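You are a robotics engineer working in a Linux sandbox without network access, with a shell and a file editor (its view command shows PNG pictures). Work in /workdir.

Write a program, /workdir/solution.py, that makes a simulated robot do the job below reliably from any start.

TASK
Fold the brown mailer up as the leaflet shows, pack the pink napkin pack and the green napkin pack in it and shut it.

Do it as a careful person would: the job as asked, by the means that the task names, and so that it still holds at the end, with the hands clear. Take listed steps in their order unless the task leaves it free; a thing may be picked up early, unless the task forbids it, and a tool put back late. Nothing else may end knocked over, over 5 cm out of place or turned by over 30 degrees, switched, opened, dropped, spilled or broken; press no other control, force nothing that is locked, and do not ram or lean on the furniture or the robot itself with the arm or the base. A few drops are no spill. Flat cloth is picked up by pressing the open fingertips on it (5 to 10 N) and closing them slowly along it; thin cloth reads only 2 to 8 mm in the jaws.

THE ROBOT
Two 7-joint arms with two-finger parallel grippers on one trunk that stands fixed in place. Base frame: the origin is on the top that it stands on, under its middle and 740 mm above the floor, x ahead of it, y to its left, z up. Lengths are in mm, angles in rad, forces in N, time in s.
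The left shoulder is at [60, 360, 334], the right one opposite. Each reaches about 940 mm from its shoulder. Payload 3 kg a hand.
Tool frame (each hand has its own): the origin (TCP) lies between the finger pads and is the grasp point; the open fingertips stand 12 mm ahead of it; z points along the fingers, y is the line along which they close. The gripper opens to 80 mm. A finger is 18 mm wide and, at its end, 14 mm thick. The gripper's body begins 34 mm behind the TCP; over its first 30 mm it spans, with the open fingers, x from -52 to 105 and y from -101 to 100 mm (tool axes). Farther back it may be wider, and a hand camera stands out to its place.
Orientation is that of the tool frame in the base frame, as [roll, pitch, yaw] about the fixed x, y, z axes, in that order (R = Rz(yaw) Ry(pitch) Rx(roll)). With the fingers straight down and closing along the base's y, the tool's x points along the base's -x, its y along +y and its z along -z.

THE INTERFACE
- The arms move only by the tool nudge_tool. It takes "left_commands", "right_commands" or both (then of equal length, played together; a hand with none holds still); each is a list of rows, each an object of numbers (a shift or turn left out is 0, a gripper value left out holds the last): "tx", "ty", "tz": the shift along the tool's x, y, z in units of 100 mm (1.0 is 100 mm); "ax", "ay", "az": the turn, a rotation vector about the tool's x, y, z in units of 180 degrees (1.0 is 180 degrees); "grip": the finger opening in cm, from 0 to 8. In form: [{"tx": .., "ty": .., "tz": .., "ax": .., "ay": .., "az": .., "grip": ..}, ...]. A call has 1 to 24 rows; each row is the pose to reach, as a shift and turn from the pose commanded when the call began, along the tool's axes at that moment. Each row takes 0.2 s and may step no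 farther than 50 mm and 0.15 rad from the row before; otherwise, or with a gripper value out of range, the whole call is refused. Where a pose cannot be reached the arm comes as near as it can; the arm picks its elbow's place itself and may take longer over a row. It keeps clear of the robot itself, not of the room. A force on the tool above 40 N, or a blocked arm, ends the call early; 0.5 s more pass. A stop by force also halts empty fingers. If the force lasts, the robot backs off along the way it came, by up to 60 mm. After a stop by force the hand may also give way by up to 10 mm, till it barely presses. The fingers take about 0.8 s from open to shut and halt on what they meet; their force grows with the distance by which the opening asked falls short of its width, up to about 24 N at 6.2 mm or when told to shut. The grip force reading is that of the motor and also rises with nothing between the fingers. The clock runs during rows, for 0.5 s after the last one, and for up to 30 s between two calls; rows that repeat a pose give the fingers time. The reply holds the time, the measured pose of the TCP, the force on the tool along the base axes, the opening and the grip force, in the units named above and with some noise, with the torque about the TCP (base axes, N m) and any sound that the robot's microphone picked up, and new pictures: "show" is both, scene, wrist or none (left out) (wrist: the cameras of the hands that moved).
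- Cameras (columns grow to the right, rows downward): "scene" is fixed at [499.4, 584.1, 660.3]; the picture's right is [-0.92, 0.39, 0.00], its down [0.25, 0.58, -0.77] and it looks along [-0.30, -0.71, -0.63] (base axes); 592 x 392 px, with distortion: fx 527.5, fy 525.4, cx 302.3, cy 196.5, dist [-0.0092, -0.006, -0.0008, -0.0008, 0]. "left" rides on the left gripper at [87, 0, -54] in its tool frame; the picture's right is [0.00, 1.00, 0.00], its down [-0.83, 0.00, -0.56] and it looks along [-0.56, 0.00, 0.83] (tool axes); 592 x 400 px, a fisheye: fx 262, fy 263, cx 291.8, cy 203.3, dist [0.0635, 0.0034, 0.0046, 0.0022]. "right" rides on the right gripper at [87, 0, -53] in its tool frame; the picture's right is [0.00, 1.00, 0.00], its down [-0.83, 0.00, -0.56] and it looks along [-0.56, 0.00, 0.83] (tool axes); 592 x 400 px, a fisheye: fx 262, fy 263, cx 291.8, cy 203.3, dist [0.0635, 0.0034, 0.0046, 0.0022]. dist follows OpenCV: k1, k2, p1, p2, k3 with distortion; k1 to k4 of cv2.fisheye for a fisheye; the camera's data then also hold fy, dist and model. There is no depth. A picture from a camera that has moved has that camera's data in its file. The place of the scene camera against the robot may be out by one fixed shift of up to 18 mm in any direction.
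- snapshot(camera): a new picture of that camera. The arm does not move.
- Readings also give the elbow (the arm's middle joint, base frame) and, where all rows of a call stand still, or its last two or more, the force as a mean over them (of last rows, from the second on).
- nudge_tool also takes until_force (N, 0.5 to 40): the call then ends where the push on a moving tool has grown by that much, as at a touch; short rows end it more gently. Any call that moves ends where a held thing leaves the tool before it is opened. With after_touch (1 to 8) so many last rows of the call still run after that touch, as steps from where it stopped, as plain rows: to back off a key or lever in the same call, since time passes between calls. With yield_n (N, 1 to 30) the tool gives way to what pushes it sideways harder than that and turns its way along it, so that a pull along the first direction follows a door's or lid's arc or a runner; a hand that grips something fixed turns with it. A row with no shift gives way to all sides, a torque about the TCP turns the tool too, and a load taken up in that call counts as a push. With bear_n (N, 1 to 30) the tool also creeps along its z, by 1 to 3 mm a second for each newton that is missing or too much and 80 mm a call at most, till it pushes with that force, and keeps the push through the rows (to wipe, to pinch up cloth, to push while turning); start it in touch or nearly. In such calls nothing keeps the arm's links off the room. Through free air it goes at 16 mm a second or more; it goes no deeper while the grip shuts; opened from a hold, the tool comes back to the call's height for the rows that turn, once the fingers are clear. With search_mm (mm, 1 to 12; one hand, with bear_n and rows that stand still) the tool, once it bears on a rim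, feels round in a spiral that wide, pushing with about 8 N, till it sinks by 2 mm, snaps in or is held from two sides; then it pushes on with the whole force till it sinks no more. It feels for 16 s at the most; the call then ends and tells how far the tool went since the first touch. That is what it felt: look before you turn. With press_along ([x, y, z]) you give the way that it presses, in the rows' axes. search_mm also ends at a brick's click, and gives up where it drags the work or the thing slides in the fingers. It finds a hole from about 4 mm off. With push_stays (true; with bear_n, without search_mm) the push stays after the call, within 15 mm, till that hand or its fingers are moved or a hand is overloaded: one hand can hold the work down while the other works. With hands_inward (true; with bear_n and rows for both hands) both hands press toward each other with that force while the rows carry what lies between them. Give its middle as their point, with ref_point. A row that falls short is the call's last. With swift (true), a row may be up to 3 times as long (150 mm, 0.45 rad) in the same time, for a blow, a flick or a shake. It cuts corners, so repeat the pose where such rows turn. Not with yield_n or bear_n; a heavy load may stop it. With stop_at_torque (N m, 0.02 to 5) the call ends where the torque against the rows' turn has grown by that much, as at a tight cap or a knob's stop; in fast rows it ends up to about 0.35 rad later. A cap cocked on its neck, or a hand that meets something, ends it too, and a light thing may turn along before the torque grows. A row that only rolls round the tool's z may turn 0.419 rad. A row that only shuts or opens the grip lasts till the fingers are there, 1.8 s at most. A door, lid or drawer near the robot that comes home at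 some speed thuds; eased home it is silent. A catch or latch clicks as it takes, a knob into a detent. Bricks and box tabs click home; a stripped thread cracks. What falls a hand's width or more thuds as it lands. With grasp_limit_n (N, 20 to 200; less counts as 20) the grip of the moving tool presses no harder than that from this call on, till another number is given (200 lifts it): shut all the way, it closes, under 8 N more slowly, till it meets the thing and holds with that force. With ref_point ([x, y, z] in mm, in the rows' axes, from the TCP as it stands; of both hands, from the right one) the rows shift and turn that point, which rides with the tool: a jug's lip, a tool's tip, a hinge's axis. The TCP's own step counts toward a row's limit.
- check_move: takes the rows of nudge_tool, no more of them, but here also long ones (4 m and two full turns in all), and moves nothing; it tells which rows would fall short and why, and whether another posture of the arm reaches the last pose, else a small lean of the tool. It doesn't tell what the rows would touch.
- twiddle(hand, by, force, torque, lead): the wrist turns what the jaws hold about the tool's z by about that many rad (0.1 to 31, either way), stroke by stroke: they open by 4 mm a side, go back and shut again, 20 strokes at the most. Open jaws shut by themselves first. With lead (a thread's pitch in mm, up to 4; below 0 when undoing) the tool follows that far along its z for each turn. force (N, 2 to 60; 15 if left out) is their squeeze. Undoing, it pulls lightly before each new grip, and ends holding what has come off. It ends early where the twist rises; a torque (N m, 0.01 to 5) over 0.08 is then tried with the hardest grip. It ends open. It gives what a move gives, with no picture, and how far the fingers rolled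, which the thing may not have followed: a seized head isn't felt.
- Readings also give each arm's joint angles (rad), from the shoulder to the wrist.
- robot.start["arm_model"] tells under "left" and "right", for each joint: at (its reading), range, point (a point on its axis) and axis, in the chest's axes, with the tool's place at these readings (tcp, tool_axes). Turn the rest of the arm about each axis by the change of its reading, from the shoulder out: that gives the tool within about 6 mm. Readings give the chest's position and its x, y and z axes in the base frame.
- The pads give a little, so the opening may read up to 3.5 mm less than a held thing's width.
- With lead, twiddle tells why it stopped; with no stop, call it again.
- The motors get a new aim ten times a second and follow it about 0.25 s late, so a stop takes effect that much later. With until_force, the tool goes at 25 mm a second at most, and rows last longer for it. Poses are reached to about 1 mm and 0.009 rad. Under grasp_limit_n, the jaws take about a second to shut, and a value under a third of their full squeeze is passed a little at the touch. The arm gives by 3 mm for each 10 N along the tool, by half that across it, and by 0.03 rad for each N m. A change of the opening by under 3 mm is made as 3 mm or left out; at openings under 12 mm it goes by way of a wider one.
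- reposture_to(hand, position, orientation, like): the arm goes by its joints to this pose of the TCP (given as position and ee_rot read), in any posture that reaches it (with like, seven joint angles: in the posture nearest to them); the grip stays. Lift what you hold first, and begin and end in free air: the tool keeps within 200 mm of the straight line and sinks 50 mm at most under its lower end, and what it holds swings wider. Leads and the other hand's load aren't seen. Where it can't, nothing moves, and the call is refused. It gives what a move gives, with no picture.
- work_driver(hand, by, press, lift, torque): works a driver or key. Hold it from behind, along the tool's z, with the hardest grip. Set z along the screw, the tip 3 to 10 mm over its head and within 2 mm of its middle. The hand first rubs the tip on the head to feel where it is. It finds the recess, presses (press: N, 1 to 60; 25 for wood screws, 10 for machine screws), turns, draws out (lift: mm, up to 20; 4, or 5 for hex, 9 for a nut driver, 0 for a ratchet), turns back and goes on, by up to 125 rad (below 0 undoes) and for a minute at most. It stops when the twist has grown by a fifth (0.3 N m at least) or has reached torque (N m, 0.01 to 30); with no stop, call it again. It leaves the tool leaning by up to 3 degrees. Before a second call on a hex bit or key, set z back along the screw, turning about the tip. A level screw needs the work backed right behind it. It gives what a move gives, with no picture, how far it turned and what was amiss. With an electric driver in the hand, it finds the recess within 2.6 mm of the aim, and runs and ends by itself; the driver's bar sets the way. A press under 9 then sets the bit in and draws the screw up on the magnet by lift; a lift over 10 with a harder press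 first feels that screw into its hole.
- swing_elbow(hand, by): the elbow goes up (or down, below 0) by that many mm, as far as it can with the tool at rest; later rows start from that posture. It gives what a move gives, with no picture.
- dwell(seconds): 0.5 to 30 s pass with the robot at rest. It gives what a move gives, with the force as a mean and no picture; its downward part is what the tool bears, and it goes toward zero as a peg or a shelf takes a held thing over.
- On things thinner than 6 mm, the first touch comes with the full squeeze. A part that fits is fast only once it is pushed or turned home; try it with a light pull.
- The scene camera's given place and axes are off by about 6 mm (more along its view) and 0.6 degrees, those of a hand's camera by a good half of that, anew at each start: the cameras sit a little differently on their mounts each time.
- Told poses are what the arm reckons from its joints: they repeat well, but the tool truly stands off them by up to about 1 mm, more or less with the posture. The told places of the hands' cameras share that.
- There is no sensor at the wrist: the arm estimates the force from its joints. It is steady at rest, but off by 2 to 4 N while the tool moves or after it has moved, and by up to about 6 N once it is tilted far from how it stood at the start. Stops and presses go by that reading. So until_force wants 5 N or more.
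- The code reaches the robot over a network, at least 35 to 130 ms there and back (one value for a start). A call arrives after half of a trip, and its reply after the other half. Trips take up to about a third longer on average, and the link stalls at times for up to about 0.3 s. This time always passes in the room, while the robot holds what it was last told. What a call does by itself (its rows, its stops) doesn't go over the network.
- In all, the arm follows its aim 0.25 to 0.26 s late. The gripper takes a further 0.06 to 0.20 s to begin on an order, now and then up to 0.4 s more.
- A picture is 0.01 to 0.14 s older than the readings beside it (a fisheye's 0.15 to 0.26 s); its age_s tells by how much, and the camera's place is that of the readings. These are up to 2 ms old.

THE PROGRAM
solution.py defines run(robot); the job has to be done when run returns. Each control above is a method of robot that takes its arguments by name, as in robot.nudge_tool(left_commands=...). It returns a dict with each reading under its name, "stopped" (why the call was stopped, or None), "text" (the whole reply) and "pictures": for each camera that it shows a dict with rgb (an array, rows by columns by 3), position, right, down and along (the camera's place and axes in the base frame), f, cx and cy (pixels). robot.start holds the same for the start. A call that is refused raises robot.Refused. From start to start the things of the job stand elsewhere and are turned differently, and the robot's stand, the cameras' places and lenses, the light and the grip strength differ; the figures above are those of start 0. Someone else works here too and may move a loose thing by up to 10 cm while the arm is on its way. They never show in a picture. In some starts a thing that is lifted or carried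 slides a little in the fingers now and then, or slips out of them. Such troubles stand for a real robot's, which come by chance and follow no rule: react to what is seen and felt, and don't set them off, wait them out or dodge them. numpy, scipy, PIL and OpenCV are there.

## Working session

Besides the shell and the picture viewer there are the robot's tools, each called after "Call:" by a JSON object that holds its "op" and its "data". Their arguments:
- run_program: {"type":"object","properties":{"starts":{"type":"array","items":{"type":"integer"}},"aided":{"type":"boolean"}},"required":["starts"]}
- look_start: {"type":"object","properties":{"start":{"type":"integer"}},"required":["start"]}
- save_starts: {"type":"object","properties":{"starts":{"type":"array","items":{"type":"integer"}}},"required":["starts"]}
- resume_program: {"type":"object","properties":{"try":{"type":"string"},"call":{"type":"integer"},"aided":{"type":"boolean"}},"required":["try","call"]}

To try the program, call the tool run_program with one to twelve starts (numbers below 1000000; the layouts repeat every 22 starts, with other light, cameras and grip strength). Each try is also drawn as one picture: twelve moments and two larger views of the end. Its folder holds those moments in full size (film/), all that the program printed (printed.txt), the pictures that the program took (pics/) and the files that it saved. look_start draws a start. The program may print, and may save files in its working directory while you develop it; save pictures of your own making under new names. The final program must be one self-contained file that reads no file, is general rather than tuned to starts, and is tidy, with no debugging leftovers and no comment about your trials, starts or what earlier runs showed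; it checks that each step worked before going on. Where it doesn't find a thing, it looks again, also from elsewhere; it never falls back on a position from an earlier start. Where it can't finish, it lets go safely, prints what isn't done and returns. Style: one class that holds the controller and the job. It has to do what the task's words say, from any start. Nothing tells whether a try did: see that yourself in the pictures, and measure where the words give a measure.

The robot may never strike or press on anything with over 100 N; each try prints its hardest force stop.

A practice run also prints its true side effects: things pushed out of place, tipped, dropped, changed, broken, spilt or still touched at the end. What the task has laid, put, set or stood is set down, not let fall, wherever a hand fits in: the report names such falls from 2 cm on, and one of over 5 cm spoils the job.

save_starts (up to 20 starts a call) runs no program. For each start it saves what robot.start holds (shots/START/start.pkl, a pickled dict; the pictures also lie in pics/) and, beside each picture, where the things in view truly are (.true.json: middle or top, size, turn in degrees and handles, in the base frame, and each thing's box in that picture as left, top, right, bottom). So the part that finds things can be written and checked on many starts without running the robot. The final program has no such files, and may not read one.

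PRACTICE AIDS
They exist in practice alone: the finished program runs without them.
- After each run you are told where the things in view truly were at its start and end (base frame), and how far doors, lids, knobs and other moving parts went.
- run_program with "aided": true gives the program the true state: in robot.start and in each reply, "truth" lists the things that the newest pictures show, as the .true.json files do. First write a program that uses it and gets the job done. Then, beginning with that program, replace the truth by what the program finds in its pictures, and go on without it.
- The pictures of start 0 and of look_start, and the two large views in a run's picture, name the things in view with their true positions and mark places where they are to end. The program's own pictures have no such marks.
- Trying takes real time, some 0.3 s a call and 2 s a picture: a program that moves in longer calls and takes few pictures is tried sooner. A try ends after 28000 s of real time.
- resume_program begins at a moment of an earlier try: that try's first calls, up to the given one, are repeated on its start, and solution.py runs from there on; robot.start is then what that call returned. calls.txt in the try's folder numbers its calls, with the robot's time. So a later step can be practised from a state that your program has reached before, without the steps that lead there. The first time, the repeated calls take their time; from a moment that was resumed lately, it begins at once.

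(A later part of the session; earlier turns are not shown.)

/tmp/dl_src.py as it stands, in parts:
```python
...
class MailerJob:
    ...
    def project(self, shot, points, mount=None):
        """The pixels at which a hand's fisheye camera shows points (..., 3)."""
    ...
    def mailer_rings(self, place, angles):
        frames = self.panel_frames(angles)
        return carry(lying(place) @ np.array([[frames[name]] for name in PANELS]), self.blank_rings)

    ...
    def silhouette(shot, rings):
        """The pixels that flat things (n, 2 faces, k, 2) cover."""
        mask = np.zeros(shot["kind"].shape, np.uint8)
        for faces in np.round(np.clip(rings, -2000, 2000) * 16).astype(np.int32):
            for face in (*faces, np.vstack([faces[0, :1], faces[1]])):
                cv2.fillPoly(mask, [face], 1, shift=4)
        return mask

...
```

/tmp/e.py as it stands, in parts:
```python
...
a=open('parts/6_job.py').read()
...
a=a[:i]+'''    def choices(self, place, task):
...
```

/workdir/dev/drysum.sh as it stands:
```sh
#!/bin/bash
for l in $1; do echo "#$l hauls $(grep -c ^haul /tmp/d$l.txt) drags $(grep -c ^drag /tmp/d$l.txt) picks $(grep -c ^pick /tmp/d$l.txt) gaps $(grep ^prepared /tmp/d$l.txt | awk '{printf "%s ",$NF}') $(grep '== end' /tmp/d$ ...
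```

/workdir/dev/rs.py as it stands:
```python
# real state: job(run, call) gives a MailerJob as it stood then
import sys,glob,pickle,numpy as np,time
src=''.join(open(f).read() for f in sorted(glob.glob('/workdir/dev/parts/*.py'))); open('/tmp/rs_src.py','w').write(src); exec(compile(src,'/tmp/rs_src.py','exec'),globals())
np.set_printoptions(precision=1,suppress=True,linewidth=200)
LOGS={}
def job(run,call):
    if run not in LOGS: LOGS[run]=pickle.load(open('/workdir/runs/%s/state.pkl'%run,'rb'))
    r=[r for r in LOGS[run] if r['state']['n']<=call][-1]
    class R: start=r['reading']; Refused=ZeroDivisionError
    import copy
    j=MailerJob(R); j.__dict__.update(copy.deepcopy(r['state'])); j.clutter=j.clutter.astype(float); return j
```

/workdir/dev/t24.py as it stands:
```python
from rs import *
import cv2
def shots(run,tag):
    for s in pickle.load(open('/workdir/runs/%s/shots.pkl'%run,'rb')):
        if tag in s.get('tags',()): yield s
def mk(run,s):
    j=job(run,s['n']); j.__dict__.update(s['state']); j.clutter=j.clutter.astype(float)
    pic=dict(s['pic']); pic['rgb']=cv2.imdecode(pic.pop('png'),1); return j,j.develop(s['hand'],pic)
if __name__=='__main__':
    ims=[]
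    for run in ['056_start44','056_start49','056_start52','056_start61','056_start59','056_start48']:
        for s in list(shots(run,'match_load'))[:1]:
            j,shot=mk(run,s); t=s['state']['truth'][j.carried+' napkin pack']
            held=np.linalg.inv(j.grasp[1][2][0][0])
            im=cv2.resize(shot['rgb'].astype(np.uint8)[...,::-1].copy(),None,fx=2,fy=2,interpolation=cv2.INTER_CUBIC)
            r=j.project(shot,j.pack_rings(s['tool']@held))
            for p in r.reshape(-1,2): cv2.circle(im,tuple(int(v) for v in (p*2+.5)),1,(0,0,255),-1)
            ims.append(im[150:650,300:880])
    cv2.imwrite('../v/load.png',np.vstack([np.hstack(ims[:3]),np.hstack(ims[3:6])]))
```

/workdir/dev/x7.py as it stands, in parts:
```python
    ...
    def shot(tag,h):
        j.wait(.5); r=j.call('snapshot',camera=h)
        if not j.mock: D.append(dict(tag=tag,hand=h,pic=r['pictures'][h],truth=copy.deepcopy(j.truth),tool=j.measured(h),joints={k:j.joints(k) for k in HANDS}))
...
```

```bash
cd /workdir/runs; for s in 79 83 78 69; do echo "#$s"; awk '/== packing the pink/{f=1} /== folding the lid/{f=0} f' 063_start$s/log.txt | grep "glance\|Setback\|prepared\|load\|pick \|TEXT\|REFUSED\|^haul\| pack \|==" | grep -v "^[0-9]* pick" | cut -c1-190; done
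```

```text
#79
== packing the pink pack: call 508 t1124 cpu69
prepared right side None [ 303.4   -2.4 -139.6] hold [] cpu0 gap 32
pick right pink [ 337.4 -559.4   89. ] [-0.6 -0.1  0.   2.9  0.   0.3  1. ] lean 0
  514 pack pink [ 341.5 -555.1   88.9] err [ 1.5  0.9 -1.1] z 8.0 tilt 0
  524 load [-21.    0.    8.9] taken [-22.   0.   8.] turn 2 true (array([-23.2,   0.4,   8.1]), 0)
  526 glance [-0.   1.9  0.5] 0.005 0.003 true [-0.4 -0.6  1.6]
  535 pack pink [288.3 -30.3 129.3] err [-2.7  2.7 -0.7] z 11.0 tilt 0
== packing the green pack: call 538 t1169 cpu70
prepared left side None [ 309.2  -10.3 -138.7] hold [] cpu0 gap 33
pick left green [354.7 571.1  69.4] [-0.7  0.   0.   2.8  0.   0.3 -2.6] lean 0
  546 pack green [354.7 566.7  69.4] err [ 0.7 -2.3 -0.6] z 8.0 tilt 0
Setback (packing the green pack): the green pack is not in the hand.
  556 pack green [305.9 491.7  70.1] err [ 0.9 -0.3  0.1] z 8.0 tilt 0
haul left [ 312.   -13.6 -138.6] [ 301.    -6.8 -153.6] [ 290.     0.  -168.6]
  564 glance [-3.4  0.6  0.8] 0.015 0.009 true [-2.   2.6  0.6]
prepared left side None [ 290.2   -3.9 -169.4] hold [] cpu4 gap 33
pick left green [305.9 491.7  70.1] [ 1.6 -0.4 -1.8  2.7  2.4 -0.5 -1.4] lean 0
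  579 pack green [307.1 493.5  69.5] err [ 2.1  1.5 -0.5] z 8.0 tilt 0
   REFUSED 583 reposture_to was refused: it found no way there; nothing moved
   REFUSED 585 reposture_to was refused: it found no way there; nothing moved
  591 load [-21.3   0.    8.9] taken [-22.   0.   8.] turn 2 true (array([-19.9,   0.8,   8.1]), 0)
  593 glance [0.1 2.  0.2] 0.215 0.216 true [-1.2  3.9  0.4]
Setback (packing the green pack): the mailer is not where it was.
   REFUSED 595 reposture_to was refused: it found no way there; nothing moved
   REFUSED 597 reposture_to was refused: it found no way there; nothing moved
  612 pack green [313.7 494.8  70.4] err [ 7.7  2.8 -0.6] z 8.0 tilt 0
haul left [ 289.9   -3.9 -169.3] [ 297.5   -1.9 -184.3] [ 305.     0.  -199.3]
  618 glance [-2.6  2.2  0.6] 0.008 0.005 true [-0.9  3.9  0.3]
prepared left side None [304.1  -3.1 159.9] hold [] cpu3 gap 32
pick left green [313.7 494.8  70.4] [ 1.6 -0.4 -1.9  2.7  2.4 -0.5 -1.4] lean 0
  634 pack green [308.5 493.7  69.7] err [ 2.5  1.7 -1.3] z 8.0 tilt 0
   REFUSED 638 reposture_to was refused: it found no way there; nothing moved
   REFUSED 640 reposture_to was refused: it found no way there; nothing moved
  645 load [-21.2   0.    8.9] taken [-22.   0.   8.] turn 2 true (array([-20.5,  -0.2,   8.1]), 0)
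  647 glance [1.3 1.5 0.2] 0.316 0.316 true [0.9 3.1 1.1]
Setback (packing the green pack): the mailer is not where it was.
   REFUSED 649 reposture_to was refused: it found no way there; nothing moved
   REFUSED 651 reposture_to was refused: it found no way there; nothing moved
  666 pack green [315.6 494.5  70.8] err [8.6 2.5 0.8] z 8.0 tilt 0
haul left [304.4  -3.  159.9] [304.7 -11.5 144.9] [305.  -20.  129.9]
  672 glance [-0.2  1.8  0.3] 0.001 0.001 true [0.6 3.  1.1]
prepared left side None [302.2 -20.7 129.3] hold [] cpu3 gap 30
pick left green [315.6 494.5  70.8] [ 1.6 -0.4 -1.9  2.7  2.4 -0.5 -1.4] lean 0
  687 pack green [309.8 493.6  69.4] err [ 2.8  1.6 -0.6] z 8.0 tilt 0
   REFUSED 691 reposture_to was refused: it found no way there; nothing moved
  702 load [-20.6   0.    8.8] taken [-22.   0.   8.] turn 2 true (array([-19.4,   0.3,   8.2]), 0)
  704 glance [2.1 0.1 0.3] 0.385 0.386 true [1.8 1.7 0.7]
Setback (packing the green pack): the mailer is not where it was.
  725 pack green [315.3 496.4  70.3] err [7.3 4.4 0.3] z 8.0 tilt 0
haul left [301.9 -21.  129.4] [288.4 -30.5 136.9] [275.  -40.  144.4]
  732 glance [1.1 1.3 0.4] 0.002 0.001 true [2.1 2.  0.6]
prepared left side None [272.3 -41.8 143.5] hold [] cpu3 gap 31
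pick left green [315.3 496.4  70.3] [ 1.6 -0.4 -1.9  2.6  2.4 -0.5 -1.5] lean 0
  748 pack green [308.7 494.2  70.1] err [0.7 2.2 0.1] z 8.0 tilt 0
   REFUSED 752 reposture_to was refused: it found no way there; nothing moved
   REFUSED 753 reposture_to was refused: it found no way there; nothing moved
   REFUSED 754 reposture_to was refused: it found no way there; nothing moved
   REFUSED 754 reposture_to was refused: it found no way there; nothing moved
   REFUSED 755 reposture_to was refused: it found no way there; nothing moved
   REFUSED 756 reposture_to was refused: it found no way there; nothing moved
   REFUSED 757 reposture_to was refused: it found no way there; nothing moved
   REFUSED 758 reposture_to was refused: it found no way there; nothing moved
   TEXT 759 left hand out of reach, approached as far as the arm can: row 4 (row 4: joint 6, 7 at its end (1 is at the shoulder); short by 17.0 mm and 0.07 rad)
Setback (packing the green pack): the left hand fell short of its aim.
   REFUSED 760 reposture_to was refused: it found no way there; nothing moved
  780 pack green [314.9 497.8  68.9] err [ 6.9  4.8 -1.1] z 8.0 tilt 0
haul left [272.5 -41.9 143.5] [281.3 -41.  158.5] [290.  -40.  173.5]
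  786 glance [0.7 1.5 0.4] 0.001 0.001 true [1.5 2.9 0.5]
prepared left side None [288.7 -43.3 172.7] hold [] cpu4 gap 33
pick left green [314.9 497.8  68.9] [ 1.6 -0.4 -1.9  2.7  2.4 -0.5 -1.5] lean 0
  802 pack green [310.1 494.6  69. ] err [ 2.1  1.6 -1. ] z 8.0 tilt 0
   REFUSED 806 reposture_to was refused: it found no way there; nothing moved
   REFUSED 808 reposture_to was refused: it found no way there; nothing moved
  813 load [-21.6   0.    9. ] taken [-22.   0.   8.] turn 3 true (array([-20.5,   0.1,   8. ]), 0)
  815 glance [1.  1.6 0.1] 0.229 0.230 true [0.3 3.3 1.3]
Setback (packing the green pack): the mailer is not where it was.
   REFUSED 817 reposture_to was refused: it found no way there; nothing moved
   REFUSED 819 reposture_to was refused: it found no way there; nothing moved
  834 pack green [316.9 496.   70.4] err [7.9 3.  0.4] z 8.0 tilt 0
NOT DONE packing the green pack did not work
== end: call 837 t1677 cpu95
#83
== packing the pink pack: call 548 t1142 cpu82
prepared right side None [ 354.1   -3.8 -138.8] hold [] cpu0 gap 32
pick right pink [ 362.3 -539.5  120.9] [-0.5 -0.1  0.   2.9  0.   0.3  0.5] lean 0
  554 pack pink [ 363.8 -541.5  120.8] err [ 2.8 -0.5  0.8] z 8.0 tilt 0
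  563 load [-21.4   0.    8.9] taken [-22.   0.   8.] turn 2 true (array([-19.8,  -0. ,   8. ]), 0)
  565 glance [-1.9  0.5  0.2] 0.003 0.003 true [-3.1  0.8 -0.2]
  574 pack pink [342.3 -31.9 130.9] err [4.3 0.1 0.9] z 11.0 tilt 0
== packing the green pack: call 577 t1183 cpu83
prepared left side None [ 360.2  -10.8 -139.1] hold [] cpu0 gap 33
pick left green [360.1 540.2  60.7] [-0.6 -0.  -0.   2.8  0.   0.3 -2.7] lean 0
  586 pack green [359.7 539.1  60.8] err [-1.3 -1.9  0.8] z 8.0 tilt 0
Setback (packing the green pack): the left hand was stopped in row 5 (left hand): the force on the tool changed by as much as was asked; the commanded pose now lies on the row's line, as far
  596 pack green [274.1 549.8  62.1] err [-0.9  0.8  1.1] z 8.0 tilt 0
haul left [ 357.4  -10.2 -139.2] [ 353.7   -5.1 -161.7] [ 350.     0.  -184.2]
  604 glance [-0.7  0.1  0.5] 0.021 0.020 true [-0.4  0.2 -0.8]
prepared left side None [350.4  -1.1 176.6] hold [] cpu3 gap 32
pick left green [274.1 549.8  62.1] [ 1.4 -0.3 -1.8  2.7  2.4 -0.5 -1.9] lean 0
  620 pack green [275.7 550.6  61.7] err [0.7 1.6 0.7] z 8.0 tilt 0
   REFUSED 624 reposture_to was refused: it found no way there; nothing moved
   REFUSED 626 reposture_to was refused: it found no way there; nothing moved
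  631 load [-21.4   0.    8.6] taken [-22.   0.   8.] turn 2 true (array([-21.2,   0.2,   7.2]), 0)
  633 glance [ 0.   0.2 -0.2] 0.332 0.331 true [ 0.6  1.1 -0.6]
Setback (packing the green pack): the mailer is not where it was.
   REFUSED 635 reposture_to was refused: it found no way there; nothing moved
   REFUSED 637 reposture_to was refused: it found no way there; nothing moved
  652 pack green [271.2 554.2  59.5] err [-2.8  5.2 -2.5] z 8.0 tilt 0
haul left [350.5  -1.2 176.6] [350.3  -0.6 154.1] [350.    0.  131.6]
  658 glance [ 1.4  1.  -0.1] 0.001 0.001 true [ 0.5  1.2 -0.6]
prepared left side None [348.5  -0.1 132.3] hold [] cpu3 gap 30
pick left green [271.2 554.2  59.5] [ 1.3 -0.3 -1.8  2.7  2.4 -0.5 -1.9] lean 0
  674 pack green [274.9 551.4  62.1] err [0.9 2.4 0.1] z 8.0 tilt 0
  688 load [-20.3   0.   11.7] taken [-22.   0.   8.] turn 10 true (array([-21.5,  -0.2,  10.9]), 6)
  690 glance [ 1.1 -0.8 -0.2] 0.304 0.307 true [ 1.5  0.1 -0.3]
Setback (packing the green pack): the mailer is not where it was.
  711 pack green [270.5 556.   58.8] err [-3.5  5.  -3.2] z 8.0 tilt 0
haul left [348.1  -0.  132.4] [334.1 -10.  139.9] [320.  -20.  147.4]
  717 glance [ 2.1 -0.9 -0.2] 0.001 0.001 true [ 1.9  0.  -0.4]
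prepared left side None [320.7 -20.5 147.9] hold [] cpu3 gap 31
pick left green [270.5 556.   58.8] [ 1.3 -0.3 -1.9  2.7  2.4 -0.5 -2. ] lean 0
  733 pack green [274.4 553.   62.2] err [0.4 2.  0.2] z 8.0 tilt 0
   REFUSED 737 reposture_to was refused: it found no way there; nothing moved
   REFUSED 738 reposture_to was refused: it found no way there; nothing moved
   REFUSED 739 reposture_to was refused: it found no way there; nothing moved
  745 load [-22.2   0.    8.5] taken [-22.   0.   8.] turn 1 true (array([-21. ,  -0.1,   7.1]), 0)
  747 glance [ 0.8 -0.7 -0.1] 0.403 0.404 true [ 1.3  0.5 -0.9]
Setback (packing the green pack): the mailer is not where it was.
   REFUSED 749 reposture_to was refused: it found no way there; nothing moved
   REFUSED 751 reposture_to was refused: it found no way there; nothing moved
   REFUSED 751 reposture_to was refused: it found no way there; nothing moved
   REFUSED 752 reposture_to was refused: it found no way there; nothing moved
   REFUSED 753 reposture_to was refused: it found no way there; nothing moved
  764 pack green [270.  557.9  61.7] err [-4.   5.9 -0.3] z 8.0 tilt 0
haul left [320.6 -20.7 147.9] [320.3 -20.3 170.4] [320.  -20.  192.9]
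  770 glance [ 2.3 -0.2 -0.1] 0.001 0.001 true [ 1.4  0.7 -0.9]
prepared left side None [ 321.5  -20.4 -166.7] hold [] cpu4 gap 33
pick left green [270.  557.9  61.7] [ 1.3 -0.4 -1.9  2.7  2.4 -0.5 -1.9] lean 0
  787 pack green [274.7 553.3  62.6] err [0.7 1.3 0.6] z 8.0 tilt 0
   REFUSED 791 reposture_to was refused: it found no way there; nothing moved
   REFUSED 793 reposture_to was refused: it found no way there; nothing moved
  799 load [-20.6   0.    8.7] taken [-22.   0.   8.] turn 2 true (array([-20.3,  -0.1,   7.4]), 0)
  801 glance [ 0.6  1.  -0.1] 0.310 0.312 true [ 0.5  0.4 -0.3]
Setback (packing the green pack): the mailer is not where it was.
   REFUSED 803 reposture_to was refused: it found no way there; nothing moved
   REFUSED 805 reposture_to was refused: it found no way there; nothing moved
  820 pack green [268.6 556.4  64.1] err [-5.4  6.4  1.1] z 8.0 tilt 0
haul left [ 321.9  -20.3 -166.7] [ 328.5   -0.1 -159.2] [ 335.    20.  -151.7]
  827 glance [-0.5  0.4  0.5] 0.010 0.010 true [ 0.1  0.3 -0.3]
prepared left side None [ 335.8   19.3 -151. ] hold [] cpu4 gap 33
pick left green [268.6 556.4  64.1] [ 1.3 -0.3 -1.8  2.7  2.4 -0.5 -1.9] lean 0
  843 pack green [274.5 552.4  62.8] err [ 0.5  2.4 -0.2] z 8.0 tilt 0
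   REFUSED 847 reposture_to was refused: it found no way there; nothing moved
  854 load [-20.    0.   11.1] taken [-22.   0.   8.] turn 8 true (array([-20.6,  -0.2,  10.5]), 6)
  856 glance [-0.6  0.5 -0.1] 0.124 0.123 true [-0.8  0.7  0. ]
  866 pack green [366.5  25.7 119.7] err [-1.5  1.7  0.7] z 11.0 tilt 0
#78
== packing the pink pack: call 571 t1254 cpu269
haul left [ 264.9  -30.9 -100.1] [ 239.9  -15.5 -160.1] [ 215.     0.  -220.1]
  580 glance [-1.1 -0.5  0.2] 0.005 0.005 true [-1.9 -0.1  0.1]
prepared left side None [213.1  -2.1 140.4] hold [] cpu4 gap 26
pick left pink [211.2 659.6  99.7] [-1.1 -0.  -0.   2.9  0.   0.3 -2.5] lean 0
  598 pack pink [211.5 659.5 100. ] err [-0.5 -0.5  0. ] z 8.0 tilt 0
  607 load [-21.1   0.    8.9] taken [-22.   0.   8.] turn 2 true (array([-22.3,  -0.3,   8.2]), 0)
  609 glance [1.2 2.1 0.2] 0.098 0.096 true [ 1.9  2.1 -0.4]
  619 pack pink [181.7   6.3  50.3] err [-0.3 -0.7  0.3] z 11.0 tilt 0
== packing the green pack: call 622 t1348 cpu274
pick left green [ -3.9 583.8 142.4] [-2.  -0.1 -0.   2.9  0.3  0.8  0.2] lean 25
  629 pack green [ -2.4 585.4 142.4] err [-0.4  0.4  0.4] z 8.0 tilt 0
  642 pack green [119.5 701.3 150.1] err [-0.5  0.3  0.1] z 8.0 tilt 0
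prepared left side None [205.4 -10.4 141.1] hold [] cpu0 gap 32
pick left green [119.5 701.3 150.1] [-1.5 -0.   0.   2.9  0.   0.3 -2. ] lean 0
  654 pack green [119.  699.5 150. ] err [-1.  -1.5  0. ] z 8.0 tilt 0
  664 load [-21.3   0.    8.9] taken [-22.   0.   8.] turn 2 true (array([-22.2,  -0.3,   8.1]), 0)
  666 glance [ 2.2  1.8 -0.1] 0.239 0.228 true [ 1.6  2.4 -0.1]
Setback (packing the green pack): the mailer is not where it was.
  681 pack green None [119. 700. -30.]
  700 pack green [118.3 699.4 150.5] err [-0.7 -0.6  0.5] z 8.0 tilt 0
haul left [205.9  -9.8 141.1] [202.9  -4.9 163.6] [200.    0.  186.1]
  712 glance [1.  0.8 0.1] 0.006 0.006 true [ 1.1  1.8 -0.1]
prepared left side None [ 200.5   -2.6 -173.4] hold [] cpu3 gap 33
pick left green [118.3 699.4 150.5] [-1.5 -0.  -0.   2.9  0.   0.3 -2. ] lean 0
  728 pack green [119.1 700.2 150.6] err [0.1 0.2 0.6] z 8.0 tilt 0
  738 load [-20.4   0.   10.8] taken [-22.   0.   8.] turn 7 true (array([-22.3,  -0.3,   9.9]), 5)
  740 glance [ 0.9  2.2 -0.4] 0.045 0.044 true [ 0.5  2.6 -0.6]
  749 pack green [228.8  -1.7  96.1] err [-2.2 11.3  0.1] z 11.0 tilt 0
#69
== packing the pink pack: call 546 t1225 cpu234
Setback (packing the pink pack): no arm can take up the pink pack.
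  552 pack pink None [  62. -217. -101.]
  569 pack pink [  62.  -216.8   79.3] err [-0.   0.2  0.3] z 8.0 tilt 0
pick left pink [  62.  -216.8   79.3] [ 0.8  0.5  0.5  2.3 -1.3  0.  -2.3] lean 25
  584 pack pink [  62.  -219.2   79. ] err [ 0.  -2.2 -0. ] z 8.0 tilt 0
   TEXT 585 left hand out of reach, approached as far as the arm can: row 5 (row 5: the arm would meet the robot's body; short by 17.0 mm and 0.0 rad)
Setback (packing the pink pack): the left hand fell short of its aim.
  598 pack pink [  61.3 -218.3   78.8] err [-0.7 -1.3 -0.2] z 8.0 tilt 0
pick left pink [  61.3 -218.3   78.8] [ 0.8  0.5  0.5  2.3 -1.3  0.   0.8] lean 25
  614 pack pink [  62.4 -218.7   79. ] err [ 0.4 -1.7 -0. ] z 8.0 tilt 0
  630 pack pink [161.7 680.5 179.8] err [ 1.7  0.5 -0.2] z 8.0 tilt 0
haul left [ 271.4  -27.6 -100.8] [ 243.2  -13.8 -160.8] [ 215.     0.  -220.8]
  639 glance [-1.  -0.9  0.6] 0.006 0.005 true [-2.4 -0.4 -0.2]
prepared left side None [212.6  -1.9 139.1] hold [] cpu4 gap 26
pick left pink [161.7 680.5 179.8] [-1.3 -0.1 -0.   2.9  0.   0.3 -1.3] lean 0
  655 pack pink [160.7 680.4 180. ] err [0.7 0.4 0. ] z 8.0 tilt 0
  664 load [-21.3   0.    8.8] taken [-22.   0.   8.] turn 2 true (array([-21.4,  -0. ,   7.9]), 0)
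  666 glance [1.4 2.  0. ] 0.069 0.070 true [ 1.4  2.9 -0.1]
  676 pack pink [200.1  27.9  48.9] err [18.1 19.9 -0.1] z 11.0 tilt 0
== packing the green pack: call 679 t1529 cpu357
pick left green [198.8 527.   50.8] [-0.9 -0.1 -0.   2.9  0.   0.8  0. ] lean 25
  685 pack green [198.  528.2  50.2] err [-0.  -0.8  0.2] z 8.0 tilt 0
  698 pack green [221.9 659.7  89.8] err [ 1.9 -0.3 -0.2] z 8.0 tilt 0
prepared left side None [204.7  -9.  140.7] hold [] cpu0 gap 32
pick left green [221.9 659.7  89.8] [-1.1 -0.  -0.   2.9  0.   0.3 -2.7] lean 0
  710 pack green [219.9 658.9  89.9] err [-0.1 -1.1 -0.1] z 8.0 tilt 0
  720 load [-20.4   0.    9.6] taken [-22.   0.   8.] turn 4 true (array([-21.8,   0.4,   9.8]), 2)
  722 glance [1.9 1.4 0.1] 0.253 0.251 true [1.3 2.  0.3]
Setback (packing the green pack): the mailer is not where it was.
  737 pack green [222.3 665.   90.1] err [2.3 6.  0.1] z 8.0 tilt 0
haul left [204.7  -8.8 140.7] [259.9 -14.4 155.7] [215.  -20.  170.7]
  743 glance [0.1 3.4 0. ] 0.003 0.001 true [1.3 1.8 0.3]
prepared left side None [215.3 -22.7 170.8] hold [] cpu3 gap 29
pick left green [222.3 665.   90.1] [-1.1 -0.   0.   2.8  0.   0.3 -2.7] lean 0
  760 pack green [220.7 657.8  91. ] err [ 0.7 -1.2  1. ] z 8.0 tilt 0
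  770 load [-20.7   0.    8.8] taken [-22.   0.   8.] turn 2 true (array([-20.6,  -0.8,   8.6]), 0)
  772 glance [ 1.1  2.4 -0.1] 0.198 0.198 true [-0.3  2.7  0.2]
Setback (packing the green pack): the mailer is not where it was.
   TEXT 776 stopped (left hand): the held thing left the tool; the commanded pose is now the measured one
  784 pack green [224.6 671.8  89.9] err [2.6 5.8 0.9] z 8.0 tilt 0
haul left [215.5 -22.8 170.8] [215.2  -1.4 163.3] [215.   20.  155.8]
  792 glance [-0.8  2.1  0.8] 0.008 0.007 true [-0.5  2.8  0.2]
prepared left side None [213.1  18.3 155.6] hold [] cpu3 gap 31
pick left green [224.6 671.8  89.9] [-1.1 -0.   0.   2.8  0.   0.3 -2.7] lean 0
  808 pack green [223.8 665.2  89.4] err [ 1.8 -0.8  0.4] z 8.0 tilt 0
  817 load [-20.8   0.   10.2] taken [-22.   0.   8.] turn 6 true (array([-20.9,   0.4,   9.4]), 4)
  819 glance [1.6 1.8 0. ] 0.225 0.225 true [0.9 2.7 0.4]
Setback (packing the green pack): the mailer is not where it was.
  834 pack green [226.5 670.8  88.3] err [ 2.5  3.8 -1.7] z 8.0 tilt 0
haul left [212.8  18.2 155.5] [248.9  29.1 148. ] [185.   40.  140.5]
  840 glance [0.4 1.8 0.8] 0.008 0.007 true [1.2 2.8 0.5]
prepared left side None [184.4  37.7 140.3] hold [] cpu3 gap 32
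pick left green [226.5 670.8  88.3] [-1.1 -0.  -0.   2.8  0.   0.3 -2.7] lean 0
  856 pack green [223.5 665.4  89.3] err [-0.5 -1.6 -0.7] z 8.0 tilt 0
  865 load [-20.4   0.    8.8] taken [-22.   0.   8.] turn 2 true (array([-20.8,   0.7,   8.5]), 0)
  867 glance [1.8 1.2 0. ] 0.227 0.227 true [1.6 2.3 0.7]
Setback (packing the green pack): the mailer is not where it was.
  882 pack green [226.8 671.3  88. ] err [ 2.8  4.3 -1. ] z 8.0 tilt 0
haul left [184.2  37.6 140.3] [177.1  18.8 132.8] [170.    0.  125.3]
  888 glance [0.6 1.6 0.9] 0.006 0.005 true [1.8 2.4 0.7]
prepared left side None [169.1  -2.2 125.4] hold [] cpu4 gap 21
pick left green [226.8 671.3  88. ] [-1.1  0.   0.   2.8  0.   0.3 -2.7] lean 0
  904 pack green [225.9 665.7  89.1] err [ 1.9 -1.3  0.1] z 8.0 tilt 0
  913 load [-19.9   0.    8.9] taken [-22.   0.   8.] turn 2 true (array([-20.3,  -0.4,   8. ]), 0)
  915 glance [2.  0.6 0. ] 0.232 0.231 true [0.9 1.2 0.6]
Setback (packing the green pack): the mailer is not where it was.
  930 pack green [227.9 673.3  89.2] err [1.9 6.3 1.2] z 8.0 tilt 0
NOT DONE packing the green pack did not work
== end: call 933 t1949 cpu378
```

```bash
cat /tmp/s19.txt /tmp/s20.txt | cut -c1-200; cd /workdir/dev; ./drysum.sh "3 8 12" 2>/dev/null
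```

```text
## 19 [[1.0, 0.0, 646.0], [-1.0, 0.0, 92.0], [0.0, 1.0, 843.0], [0.0, -1.0, 443.0]] {'pink': array([ 77., 591., 104.]), 'green': array([101., -89., 155.])} [ 14. 196. -96.]
raise_front []
   22 [ 425. -380.  -66.] right right way True
   22 [ 470. -380.  -66.] right right way True
   22 [ 515. -380.  -66.] right right way True
   21 [ 380. -420.  -66.] right right way True
   17 [ 470. -400.  -81.] right right way True
   22 [ 365. -420.   -6.] right right way True
   cpu 11
raise_back ['front wall']
   cpu 59
fold_ear ['back wall', 'lid']
   13 [ 343. -210.  -44.] left left way False
   12 [ 148.  -50. -269.] left right way False
   14 [ 309. -190.  -21.] right right way False
   12 [ 152.  -55. -268.] left right way True
   12 [ 335. -200.  -21.] right right way True
   16 [ 377.  420. -134.] left left way True
   cpu 71
fold_ear ['left front ear']
   12 [ 148.  -50. -269.] left right way False
   12 [ 152.  -55. -268.] left right way True
   14 [ 309. -190.  -21.] right right way False
   12 [ 335. -200.  -21.] right right way True
   20 [ 361. -220.  -29.] right right way True
   12 [ 391.  -210.    -9.5] right right way True
   cpu 48
fold_ear ['right front ear']
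   29 [ 293. -195.  -58.] right right way True
   19 [ 275. -180.  -51.] right right way True
   20 [ 305. -200.  -51.] right right way True
   14 [ 335. -220.  -51.] right right way True
   24 [ 350.  -235.   -39.5] right right way True
   31 [ 374.   435.  -137.5] left left way False
   cpu 97
fold_ear ['left back ear']
   24 [ 312. -210.  -58.] right right way True
   29 [ 294. -195.  -58.] right right way True
   13 [ 290. -200.  -51.] right right way True
   22 [ 320. -220.  -51.] right right way True
   24 [ 350.  -235.   -39.5] right right way True
   17 [ 320. -240.  -66.] right right way True
   cpu 52
fold_ear ['right back ear']
   31 [ 374.   435.  -137.5] left left way True
   25 [ 367.   425.  -138.5] left left way True
   31 [ 236. -215. -216.] right left way True
   29 [ 220.  -210.  -219.5] right left way True
   21 [ 289. -235. -201.] right left way True
   30 [ 377.  450. -133.] left left way True
   cpu 76
fold_side left []
   22 [ 275. -320. -246.] right left way True
   17 [ 245. -300. -261.] right left way True
   13 [ 84. 125.  -6.] left left way False
   13 [ 84. 125.  -6.] right left way False
   22 [ 305. -340. -231.] right left way True
   14 [  73. -115.    9.] right left way False
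   cpu 43
roll left ['left outer wall']
   15 [125. 145. -21.] right left way False
   17 [ 396.  430. -141.] left left way True
   17 [279. 395.  62.] right left way True
   21 [ 393.  455. -133.] left left way True
   17 [297. 420.  54.] right left way True
   12 [ 365. -300.  -66.] left left way True
   cpu 90
fold_side right []
   21 [ 365. -300.  -66.] right right way True
   22 [ 425. -320.  -51.] right right way True
   12 [  80. -140. -171.] left right way False
   20 [ 515. -360. -141.] right right way True
   17 [ 455. -340.  -51.] right right way True
   12 [  76.   110.  -189.5] left right way False
   cpu 28
roll right ['right outer wall']
   18 [ 295.  -175.   -47.5] right right way True
   11 [ 279. -115.  -73.] right right way True
   18 [ 293.  -175.   -47.5] right right way True
   25 [ 312.  -205.   -48.5] right right way True
   14 [ 124. -140. -156.] left right way False
   18 [ 305. -200.  -51.] right right way True
   cpu 74
stow []
   22 [275.  40. -96.] left None way True
   22 [275.  60. -81.] left None way True
   22 [275.   0. -96.] left None way True
   22 [275.  20. -81.] left None way True
   20 [230.   0. -96.] left None way True
   17 [245.  60. -66.] left None way True
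   cpu 2
stow []
   22 [275. 100. -96.] left None way True
   22 [245.  80. -96.] left None way True
   22 [275.  60. -96.] left None way True
   22 [245. 100. -81.] left None way True
   22 [275.  80. -81.] left None way True
   22 [275. 120. -81.] left None way True
   cpu 2
fold_wing ['left wing']
   12 [260. -40. -96.] right right way True
   12 [275. -80. -96.] right right way True
   14 [287. -95. -81.] right right way True
   11 [ 305. -130.  -81.] right right way True
   21 [269. -60. -95.] right right way True
   21 [ 305. -160.  -66.] right right way True
   cpu 83
fold_wing ['left wing', 'right wing']
   15 [ 377.   395.  -137.5] left left way False
   27 [ 270.  -205.  -197.5] right left way True
   18 [ 235.  -195.  -197.5] right left way True
   12 [ 245. -180. -201.] right left way True
   14 [ 305. -220. -186.] right left way True
   20 [ 275. -220. -201.] right left way True
   cpu 139
kink_tuck ['left wing']
   11 [245.  60. -51.] left left way True
   16 [252.  90. -51.] left left way True
   14 [ 252.  -50. -126.] right right way True
   11 [ 192.   90. -186.] left left way False
   11 [ 191.   90. -186.] left left way False
   10 [ 223.   -5. -156.] right left way True
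   cpu 122
## 20 [[1.0, 0.0, 640.0], [-1.0, 0.0, 98.0], [0.0, 1.0, 440.0], [0.0, -1.0, 846.0]] {'pink': array([  8., 134., -28.]), 'green': array([ 181., -534.,   34.])} [  57. -189.  -93.]
raise_front []
   22 [ 380.  360. -198.] left right way True
   22 [ 395.  380. -123.] left left way True
   17 [ 440.  380. -123.] left left way True
   22 [ 425.  400. -108.] left left way True
   22 [ 470.  400. -108.] left left way True
   22 [ 365.  380. -183.] left left way True
   cpu 10
raise_back ['front wall']
   11 [335. 340. -48.] left left way True
   26 [353. 370. -55.] left left way True
   26 [351. 370. -55.] left left way True
   19 [341.  345.  -51.5] left left way True
   26 [358. 370. -56.] left left way True
   26 [360. 370. -56.] left left way True
   cpu 146
fold_ear ['back wall', 'lid']
   16 [290. -40. -93.] left left way True
   22 [ 350.    0. -138.] left left way True
   22 [ 335.  -20. -153.] left left way True
   22 [ 350.   40. -123.] left left way True
   20 [ 305.  -20. -138.] left left way True
   20 [ 380.    0. -153.] left left way True
   cpu 6
fold_ear ['left front ear']
   22 [ 335.   20. -123.] right right way True
   21 [ 365.   20. -138.] right right way True
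   22 [ 365.   40. -123.] right right way True
   17 [ 335.  -20. -138.] right right way True
   16 [ 380.    0. -153.] right right way False
   16 [ 380.    0. -153.] left right way False
   cpu 18
fold_ear ['right front ear']
   22 [ 350.    0. -138.] left left way True
   22 [ 335.   20. -123.] left left way True
   22 [ 365.   40. -123.] left left way True
   20 [ 305.   40. -108.] left left way True
   19 [ 305.    0. -138.] left left way True
   18 [ 380.   20. -138.] left left way True
   cpu 13
fold_ear ['left back ear']
   22 [ 410.    0. -168.] right right way True
   22 [ 470.    0. -183.] right right way True
   19 [ 440.   20. -168.] right right way True
   22 [ 410.   40. -168.] right right way False
   19 [ 410.   20. -183.] right right way False
   15 [ 380.   20. -168.] right right way True
   cpu 34
fold_ear ['right back ear']
   22 [ 350.    0. -138.] left left way True
   22 [ 335.   20. -123.] left left way True
   22 [ 365.   40. -123.] left left way True
   20 [ 305.   40. -108.] left left way True
   19 [ 305.    0. -138.] left left way True
   18 [ 380.   20. -138.] left left way True
   cpu 7
fold_side left []
   22 [ 545.  100. -138.] left left way True
   22 [ 545.  140. -138.] left left way True
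   22 [365. 280. -93.] left left way True
   22 [410. 280. -93.] left left way True
   22 [455. 280. -93.] left left way True
   20 [320. 280. -93.] left left way True
   cpu 4
roll left ['left outer wall']
   22 [ 305.  -40. -123.] left left way True
   22 [ 320.   20. -108.] left left way True
   22 [ 320.    0. -123.] left left way True
   22 [ 320.  -20. -138.] left left way True
   22 [ 350.    0. -138.] left left way True
   22 [ 290.   20. -123.] left left way True
   cpu 12
fold_side right []
   22 [530. 140.  42.] left right way True
   22 [530. 180.  42.] left right way True
   22 [ 320.  280. -273.] left right way True
   22 [ 410.  280. -273.] left right way True
   22 [ 455.  280. -273.] left right way True
   22 [350. 300.  72.] left right way True
   cpu 8
roll right ['right outer wall']
   20 [380.  60.  -3.] right right way True
   15 [425.  80. -18.] right right way True
   11 [215. -40.  27.] right right way False
   14 [197. -35.  34.] right right way False
   31 [365.  90.  -3.] left right way True
   24 [391. 110.  -3.] left right way True
   cpu 88
stow []
   22 [ 290. -100.  -93.] left None way True
   22 [305. -60. -93.] left None way True
   22 [ 275. -140.  -93.] left None way True
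   22 [275. -40. -93.] left None way True
   22 [ 245. -120. -108.] left None way True
   22 [ 305.  -80. -108.] left None way True
   cpu 2
stow []
   22 [ 290. -100.  -93.] left None way True
   22 [ 260. -120.  -93.] left None way True
   22 [290. -60. -93.] left None way True
   22 [ 290. -140.  -93.] left None way True
   22 [ 245. -160.  -93.] left None way True
   22 [ 260. -100.  -78.] left None way True
   cpu 2
fold_wing ['left wing']
   22 [290.   0.  12.] left right way True
   22 [350.  40.  -3.] left right way True
   19 [215. -60.  27.] left right way True
   13 [245. -20.  12.] left right way True
   12 [410.  60. -18.] left right way True
   27 [292.  45.  11.] left right way True
   cpu 62
fold_wing ['left wing', 'right wing']
   22 [ 320.  -60. -108.] left left way True
   18 [ 290. -100. -108.] left left way True
   22 [ 335.  -40. -123.] left left way True
   22 [425.  40. -93.] left left way True
   22 [ 290.  -40. -123.] left left way True
   21 [ 365.    0. -123.] left left way True
   cpu 9
kink_tuck ['left wing']
   22 [305. -20. -93.] left left way True
   22 [ 320.  -40. -108.] left left way True
   22 [380.  20. -93.] left left way True
   22 [ 275.  -40. -108.] left left way True
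   22 [275.   0. -93.] left left way True
   22 [335.  20. -93.] left left way True
   cpu 8
#3 hauls 16 drags 2 picks 4 gaps 13 19 20 20 24 23 23 13 22 15 27 31 27 27 28   call 679 t1477 cpu261
      !! {'right_l5_2|tuck flap': 0.0}
      !! {'left_l5_2|tuck flap': -3.0}
#8 hauls 9 drags 2 picks 1 gaps 12 19 20 20 24 21 23 14  
      !! {'right_l6_0|tuck flap': 0.0}
Setback (rolling the side walls): there is no place where the arms can do the next step.
#12 hauls 14 drags 2 picks 4 gaps 15 19 13 20 23 22 19 9 26 8 20 31 18 27 23   call 654 t1453 cpu288
      !! {'right_l6_0|tuck flap': -10.0}
      !! {'right_l5_2|tuck flap': -3.0}
```

```bash
cd /workdir/dev; cat > t34.py <<'P'
from t24 import *
ims=[]
for run,n in (('063_start79',593),('063_start83',747),('063_start69',722),('063_start78',609)):
    s=[s for s in shots(run,'glance') if abs(s['n']-n)<2][0]; j,shot=mk(run,s)
    pal=np.array([(0,0,0),(200,200,200),(255,128,0),(255,255,255),(30,90,160),(200,120,255),(0,200,0)],np.uint8)
    k=pal[shot['kind']].copy(); m=j.silhouette(shot,j.project(shot,j.mailer_rings(j.place,j.angles)))
    cv2.drawContours(k,cv2.findContours(m,cv2.RETR_LIST,cv2.CHAIN_APPROX_NONE)[0],-1,(0,0,255),1)
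    ims.append(np.hstack([shot['rgb'].astype(np.uint8)[...,::-1],k]))
cv2.imwrite('../v/a.png',cv2.resize(np.vstack(ims),None,fx=.8,fy=.8,interpolation=cv2.INTER_AREA))
P
python3 t34.py; awk '/== rolling/{f=1} f' /workdir/runs/063_start82/log.txt | cut -c1-165 | head -150
```

```text
== rolling the side walls: call 409 t894 cpu122
haul right [228.8  79.5  36.5] [206.9 109.8  36.5] [185.  140.   36.5]
  413 glance [ 2.  -1.4 -0.2] 0.002 0.000 true [ 0.2 -0.5 -0.5]
414 take_hold M-0-1-0  |r F0,-1,1 w71.7
415 close M-0-1-0 fw=90 |r F-1,-1,0 w2.7
416 grip M-0-1-0  |r F-2,-1,0 w2.7
417 haul M+0+74-0 bw=81 |r F-1,-4,-0 w2.7
418 leave_hold M-1-1-0 fw=79 |r F-1,-2,1 w71.7
419 leave_hold M-1-1-0  |r F-1,-1,0 w71.7
422 find[0.0] [185.1 139.4  36.7] err [-0.3 -0.3 -0.7] lfe=81+7 lbe=84+3 rfe=81+7 rbe=83+4 
prepared left side right [185.1 139.4  36.7] hold [2] cpu5 gap 24
  427 glance [-3.2 -1.1  0.3] 0.004 0.001 true [-0.1 -0.4 -0.7]
428 take_hold M-0-0-1  |r F-0,1,0 w71.7
429 close M-2-1-1 fw=90 |r F-0,0,3 w2.7
430 grip M-2-1-1  |r F-0,1,1 w2.7
431 steadied M-2-1-1  |r F-3,-3,17 w2.7 e4
434 fold M-1+0-1  |l F0,3,0 w53.7
435 fold M-2+1+0 rfe=86 row=45 rwt=8 riw=7 |l F3,2,-2 w54.1
436 fold M-2+1+0 rfe=88 row=64 rwt=7 |l F2,2,-2 w54.1
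438 away M-2+1+0 rfe=86 row=33 rwt=1 riw=1 |l F0,3,-1 w53.7
441 leave_hold M-2+1+0 fw=79 |r F1,1,0 w71.7
442 leave_hold M-2+1+0  |r F-3,-1,0 w71.7
450 find[0.028, 0.014] [183.9 140.3  37.2] err [-1.5 -0.5 -0.2] lfe=81+7 lbe=84+3 rbe=83+4 
haul left [183.9 140.3  37.2] [255.5 345.1  48.7] [227.  550.   60.2]
  458 glance [-0.3 -1.1 -0.4] 0.002 0.002 true [-0.9 -1.3 -0.2]
459 take_hold M-2-0-0  |l F-0,2,-0 w71.7
460 close M-1+0-0 fw=90 |l F1,-0,2 w2.7
461 grip M-1+0-0  |l F1,-1,1 w2.7
463 haul M+280+299+23 tilt2 bw=89 row=26 |l F-1,-1,2 w2.7
464 leave_hold M-1+0-0 fw=79 |l F-0,3,-1 w71.7
465 leave_hold M-1+0-0  |l F0,1,-2 w71.7
471 find[0.0] [225.7 549.2  60.7] err [ 0.  -0.4 -0.7] fw=79-4 lfe=81+7 lbe=83+4 rbe=83+4 
prepared left side right [225.7 549.2  60.7] hold [0] cpu143 gap 7
   REFUSED 476 reposture_to was refused: it found no way there; nothing moved
   posture right off 0.53 False
   REFUSED 476 reposture_to was refused: it found no way there; nothing moved
   posture right off 0.53 False
   TEXT 477 right hand out of reach, approached as far as the arm can: row 11 (row 11: the arm would meet the other arm; short by 33.0 mm and 0.035 rad)
477 take_posture M+0-0-1  |r F1,1,-0 w71.7
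Setback (rolling the side walls): the right hand fell short of its aim.
   TEXT 478 right hand out of reach, approached as far as the arm can: row 5 (row 5: the arm would meet the other arm; short by 9.0 mm and 0.0 rad)
478 free M+0-0-1  |r F1,0,-1 w79.9
   TEXT 479 right hand out of reach, approached as far as the arm can: row 5 (row 5: the arm would meet the other arm; short by 9.0 mm and 0.0 rad)
479 free M+0-0-1  |r F1,0,-1 w79.9
   TEXT 480 right hand out of reach, approached as far as the arm can: row 6 (row 6: the arm would meet the other arm; short by 9.0 mm and 0.0 rad)
480 free M+0-0-1  |r F-3,-2,-1 w79.9
488 find[0.0] [225.7 549.   60.7] err [ 0.1 -0.2 -0.7] fw=79-4 lfe=81+7 lbe=83+4 rbe=83+4 
haul left [225.7 549.   60.7] [300.4 274.5  38.2] [275.  180.   15.7]
haul right [275.  180.   15.7] [222.5 190.   23.2] [170.  200.   30.7]
  492 glance [-1.5  2.  -1.4] 0.014 0.004 true [ 0.3 -0.  -0.7]
493 take_hold M+0-0-1  |l F-0,0,1 w71.7
494 close M-0+1+0 fw=90 bw=86 |l F1,-0,0 w2.7
495 grip M-0+1+0  |l F1,-0,-0 w2.7
497 haul M-280-230-60 tilt4 bw=50 ld=6 |l F1,-3,0 w6.8 e2
498 leave_hold M+13+10-20 fw=79 bw=62 |l F1,2,-1 w71.7
499 leave_hold M+13+10-20  |l F-2,1,-2 w71.7
  508 glance [18.1 10.6 -8.9] 0.165 0.060 true [ 10.   13.  -19.7]
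Setback (rolling the side walls): the mailer is not where it was.
509 free M+13+10-20  |r F-1,-2,-0 w79.9
510 rise M+13+10-20  |r F-1,-2,-1 w79.9
518 find[0.0] [285.2 194.1  -3.1] err [-0.1 -1.1 -0.9] fw=79-4 lfe=81+7 rbe=83+3 
haul left [285.2 194.1  -3.1] [235.1 -33.   19.4] [185.  -80.   41.9]
   posture left off 0.16 False
   posture left off 0.16 True
  522 glance [-0.   2.8 -1.4] 0.019 0.003 true [-0.2 -1.1 -0.9]
523 take_hold M-0-1-1  |l F-1,-0,1 w71.7
524 close M-0-0+0 tilt1 fw=90 bw=64 |l F-1,-1,-1 w2.7
525 grip M-0-0+0 tilt1  |l F-1,-1,-1 w2.7
527 haul M-85-278+45  |l F0,-3,4 w2.7
528 leave_hold M+1+1+0 fw=79 |l F0,2,-1 w71.7
529 leave_hold M+1+1+0  |l F-0,1,-1 w71.7
533 find[0.012] [184.7 -78.2  42.4] err [-0.4 -0.8 -0.4] fw=79-5 lfe=81+7 rbe=83+3 
prepared right side right [184.7 -78.2  42.4] hold [2] cpu6 gap 21
  537 glance [-0.9 -0.5  0.3] 0.000 0.000 true [ 0.3 -0.8 -0.4]
538 take_hold M-0-1-0  |l F1,1,0 w71.7
539 close M-3-0+1 fw=90 bw=66 |l F0,1,1 w2.7
540 grip M-3+1+1  |l F2,1,2 w2.7
541 steadied M-3+1-0  |l F1,3,11 w2.7 e4
545 fold M-6+0+1 row=46 rwt=-39 riw=-53 |r F6,-3,3 w53.4 e3
546 fold M-5-0+1 row=59 rwt=-6 riw=-11 |r F-0,-0,0 w54.1
547 fold M-5-0+1 rfe=88 row=73 rwt=-4 riw=-9 |r F1,-2,-1 w54.1
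549 away M-4-0+1 rfe=86 row=39 rwt=-12 riw=-18 |r F0,-3,-2 w53.7
553 leave_hold M-4-0+1 fw=79 |l F0,2,0 w71.7
554 leave_hold M-4-0+1  |l F-0,2,-2 w71.7
563 find[0.013, 0.011] [180.6 -79.9  43.3] err [ 0.3 -1.7 -0.3] fw=79-7 lfe=81+7 rbe=83+3 row=39-15 rwt=-12+12 riw=-18+18 BAD
prepared right side right [180.6 -79.9  43.3] hold [2] cpu0 gap 19
  567 glance [-1.9  1.2  0.8] 0.009 0.000 true [ 1.4 -1.1 -0.3]
568 take_hold M+0-2-0  |l F1,1,0 w71.7
569 close M-3+1-0 fw=90 bw=68 |l F0,-1,1 w2.7
570 grip M-3+1-0  |l F0,-1,0 w2.7
571 steadied M-3-0-0  |l F0,2,9 w2.7 e4
575 fold M-3-0-0 row=61 rwt=-37 riw=-75 |r F1,0,1 w53.4
576 fold M-3+0-0 rfe=88 row=68 rwt=-10 riw=-26 |r F0,-2,-1 w54.1
577 fold M-3+0-0 row=77 rwt=-6 riw=-15 |r F1,-2,2 w54.1
579 away M-3-0-0 rfe=86 row=42 rwt=-12 riw=-28 |r F-1,-2,-1 w53.7
583 leave_hold M-3-0-0 fw=79 |l F1,2,-1 w71.7
584 leave_hold M-3-0-0  |l F1,2,-1 w71.7
592 find[0.015, 0.012] [178.1 -81.3  43.6] err [ 0.2 -1.1 -0.6] fw=79-6 lfe=81+7 rbe=83+3 row=42-4 rwt=-12+12 riw=-28+28 BAD
haul left [178.1 -81.3  43.6] [219.  -35.6 -16.4] [260.   10.  -76.4]
  595 glance [-2.9 -0.9 -1.2] 0.002 0.003 true [ 0.9 -0.7 -0.6]
596 take_hold M+0-1-1  |l F-1,2,1 w71.7
597 close M+0+0+0 fw=90 |l F-1,-1,-1 w2.7
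598 grip M+0+0+0  |l F-1,-1,0 w2.7
600 haul M+122+10-120 bw=72 |l F-1,-0,0 w2.7
601 leave_hold M-0+0+0 fw=79 |l F-1,1,-0 w71.7
602 leave_hold M-0+0+0  |l F-0,0,-2 w71.7
607 find[0.0] [260.7  10.8 -75.5] err [ 0.6 -0.9 -0.5] bw=72+3 lfe=81+7 rbe=83+3 row=41-25 rwt=-12+12 riw=-28+28 BAD
prepared right side right [260.7  10.8 -75.5] hold [3] cpu95 gap 10
  613 glance [-0.6 -0.9 -0.3] 0.002 0.002 true [-0.7 -0.8 -0.5]
614 take_hold M+1-1-1  |l F-1,-0,-1 w71.7
615 close M-2+1+0 fw=90 |l F-2,-1,-2 w3.1
616 grip M-2+1+0  |l F-1,-1,-2 w3.1
617 steadied M-2-0+0  |l F-2,-2,18 w3.1 e4
621 roll M-2-0+0 row=43 rwt=-14 riw=-32 |r F3,-2,-1 w0.0
622 lift M-3+1+0 rfe=90 rbe=90 row=90 rwt=0 riw=-5 |r F6,-1,1 w0.0
623 fold M-3+1+0 rbe=87 row=84 rwt=22 riw=76 |r F2,-1,2 w69.7
624 down M-0+0+0 rbe=89 row=89 riw=110 |r F-14,-6,25 w53.7 e11
625 squeeze M+3+1-1 bw=74 rwt=28 |r F-13,-6,20 w36.4 e10
626 lock M+3+1+0 rwt=31 |r F-1,-1,2 w34.3
630 lock M+2+1+0 bw=83 rwt=72 riw=100 |r F12,-1,26 w16.0 e8
633 lock M+1+1+0 rbe=91 rwt=69 riw=110 |r F14,-2,24 w16.3 e8
   heard click, click
636 lock M+1+1+0 bw=88 rwt=90 riw=90 |r F12,-3,21 w15.6 e6
637 loose M+4-1-1  |r F3,-0,-2 w44.2 e2
638 away M+3-0-1  |r F3,-1,-2 w44.2 e2
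643 leave_hold M+3-0-1  |l F-1,1,-2 w71.7
644 leave_hold M+3-0-1  |l F-1,1,-2 w71.7
650 find[0.0] [261.    8.5 -75.2] err [ 0.4 -0.1 -0.8] lfe=81+7 
haul left [261.    8.5 -75.2] [ 223.   -25.8 -142.7] [ 185.   -60.  -210.2]
  654 glance [ 0.3 -1.3  0.4] 0.001 0.001 true [-0.  -0.5 -0.8]
655 take_hold M+0-0-1  |l F-1,-0,1 w71.7
656 close M+0-0+0  |l F-1,-1,-1 w2.7
657 grip M+0-0+0  |l F-1,-1,-1 w2.7
659 haul M+46-92-135  |l F-1,-1,0 w2.7
660 leave_hold M+1-0+0  |l F1,1,0 w71.7
661 leave_hold M+1-0+0  |l F1,0,-3 w71.7
665 find[0.0] [182.7 -60.2 150.6] err [-0.6 -1.7 -0.6] lfe=81+7 lbe=83+4 
prepared right side left [182.7 -60.2 150.6] hold [2] cpu6 gap 22
  669 glance [ 3.4  0.5 -0.9] 0.003 0.000 true [ 1.3  1.2 -0.6]
670 take_hold M-1-2-1  |l F-0,-0,-0 w71.7
671 close M-2+0+0  |l F0,-2,-2 w2.7
672 grip M-1-1+0  |l F1,-2,-1 w2.7
673 steadied M-2+0+0  |l F3,-4,13 w2.7 e4
677 fold M-2+0+0  |r F-3,4,0 w54.1
678 fold M-2+0+0 lfe=86 low=47 lwt=8 liw=7 |r F-3,3,-1 w54.4
679 fold M-2+0+0 lfe=88 lbe=87 low=66 |r F-3,2,0 w54.4
681 away M-2+0+0 low=34 lwt=1 liw=1 |r F-1,3,-1 w54.1
685 leave_hold M-2+0+0 lbe=84 rwt=88 |l F1,1,-1 w71.7
686 leave_hold M-2+0+0  |l F1,1,-1 w71.7
690 find[0.0] [182.5 -62.6 151.2] err [-0.5 -2.1 -0.2] lbe=84+5 
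```

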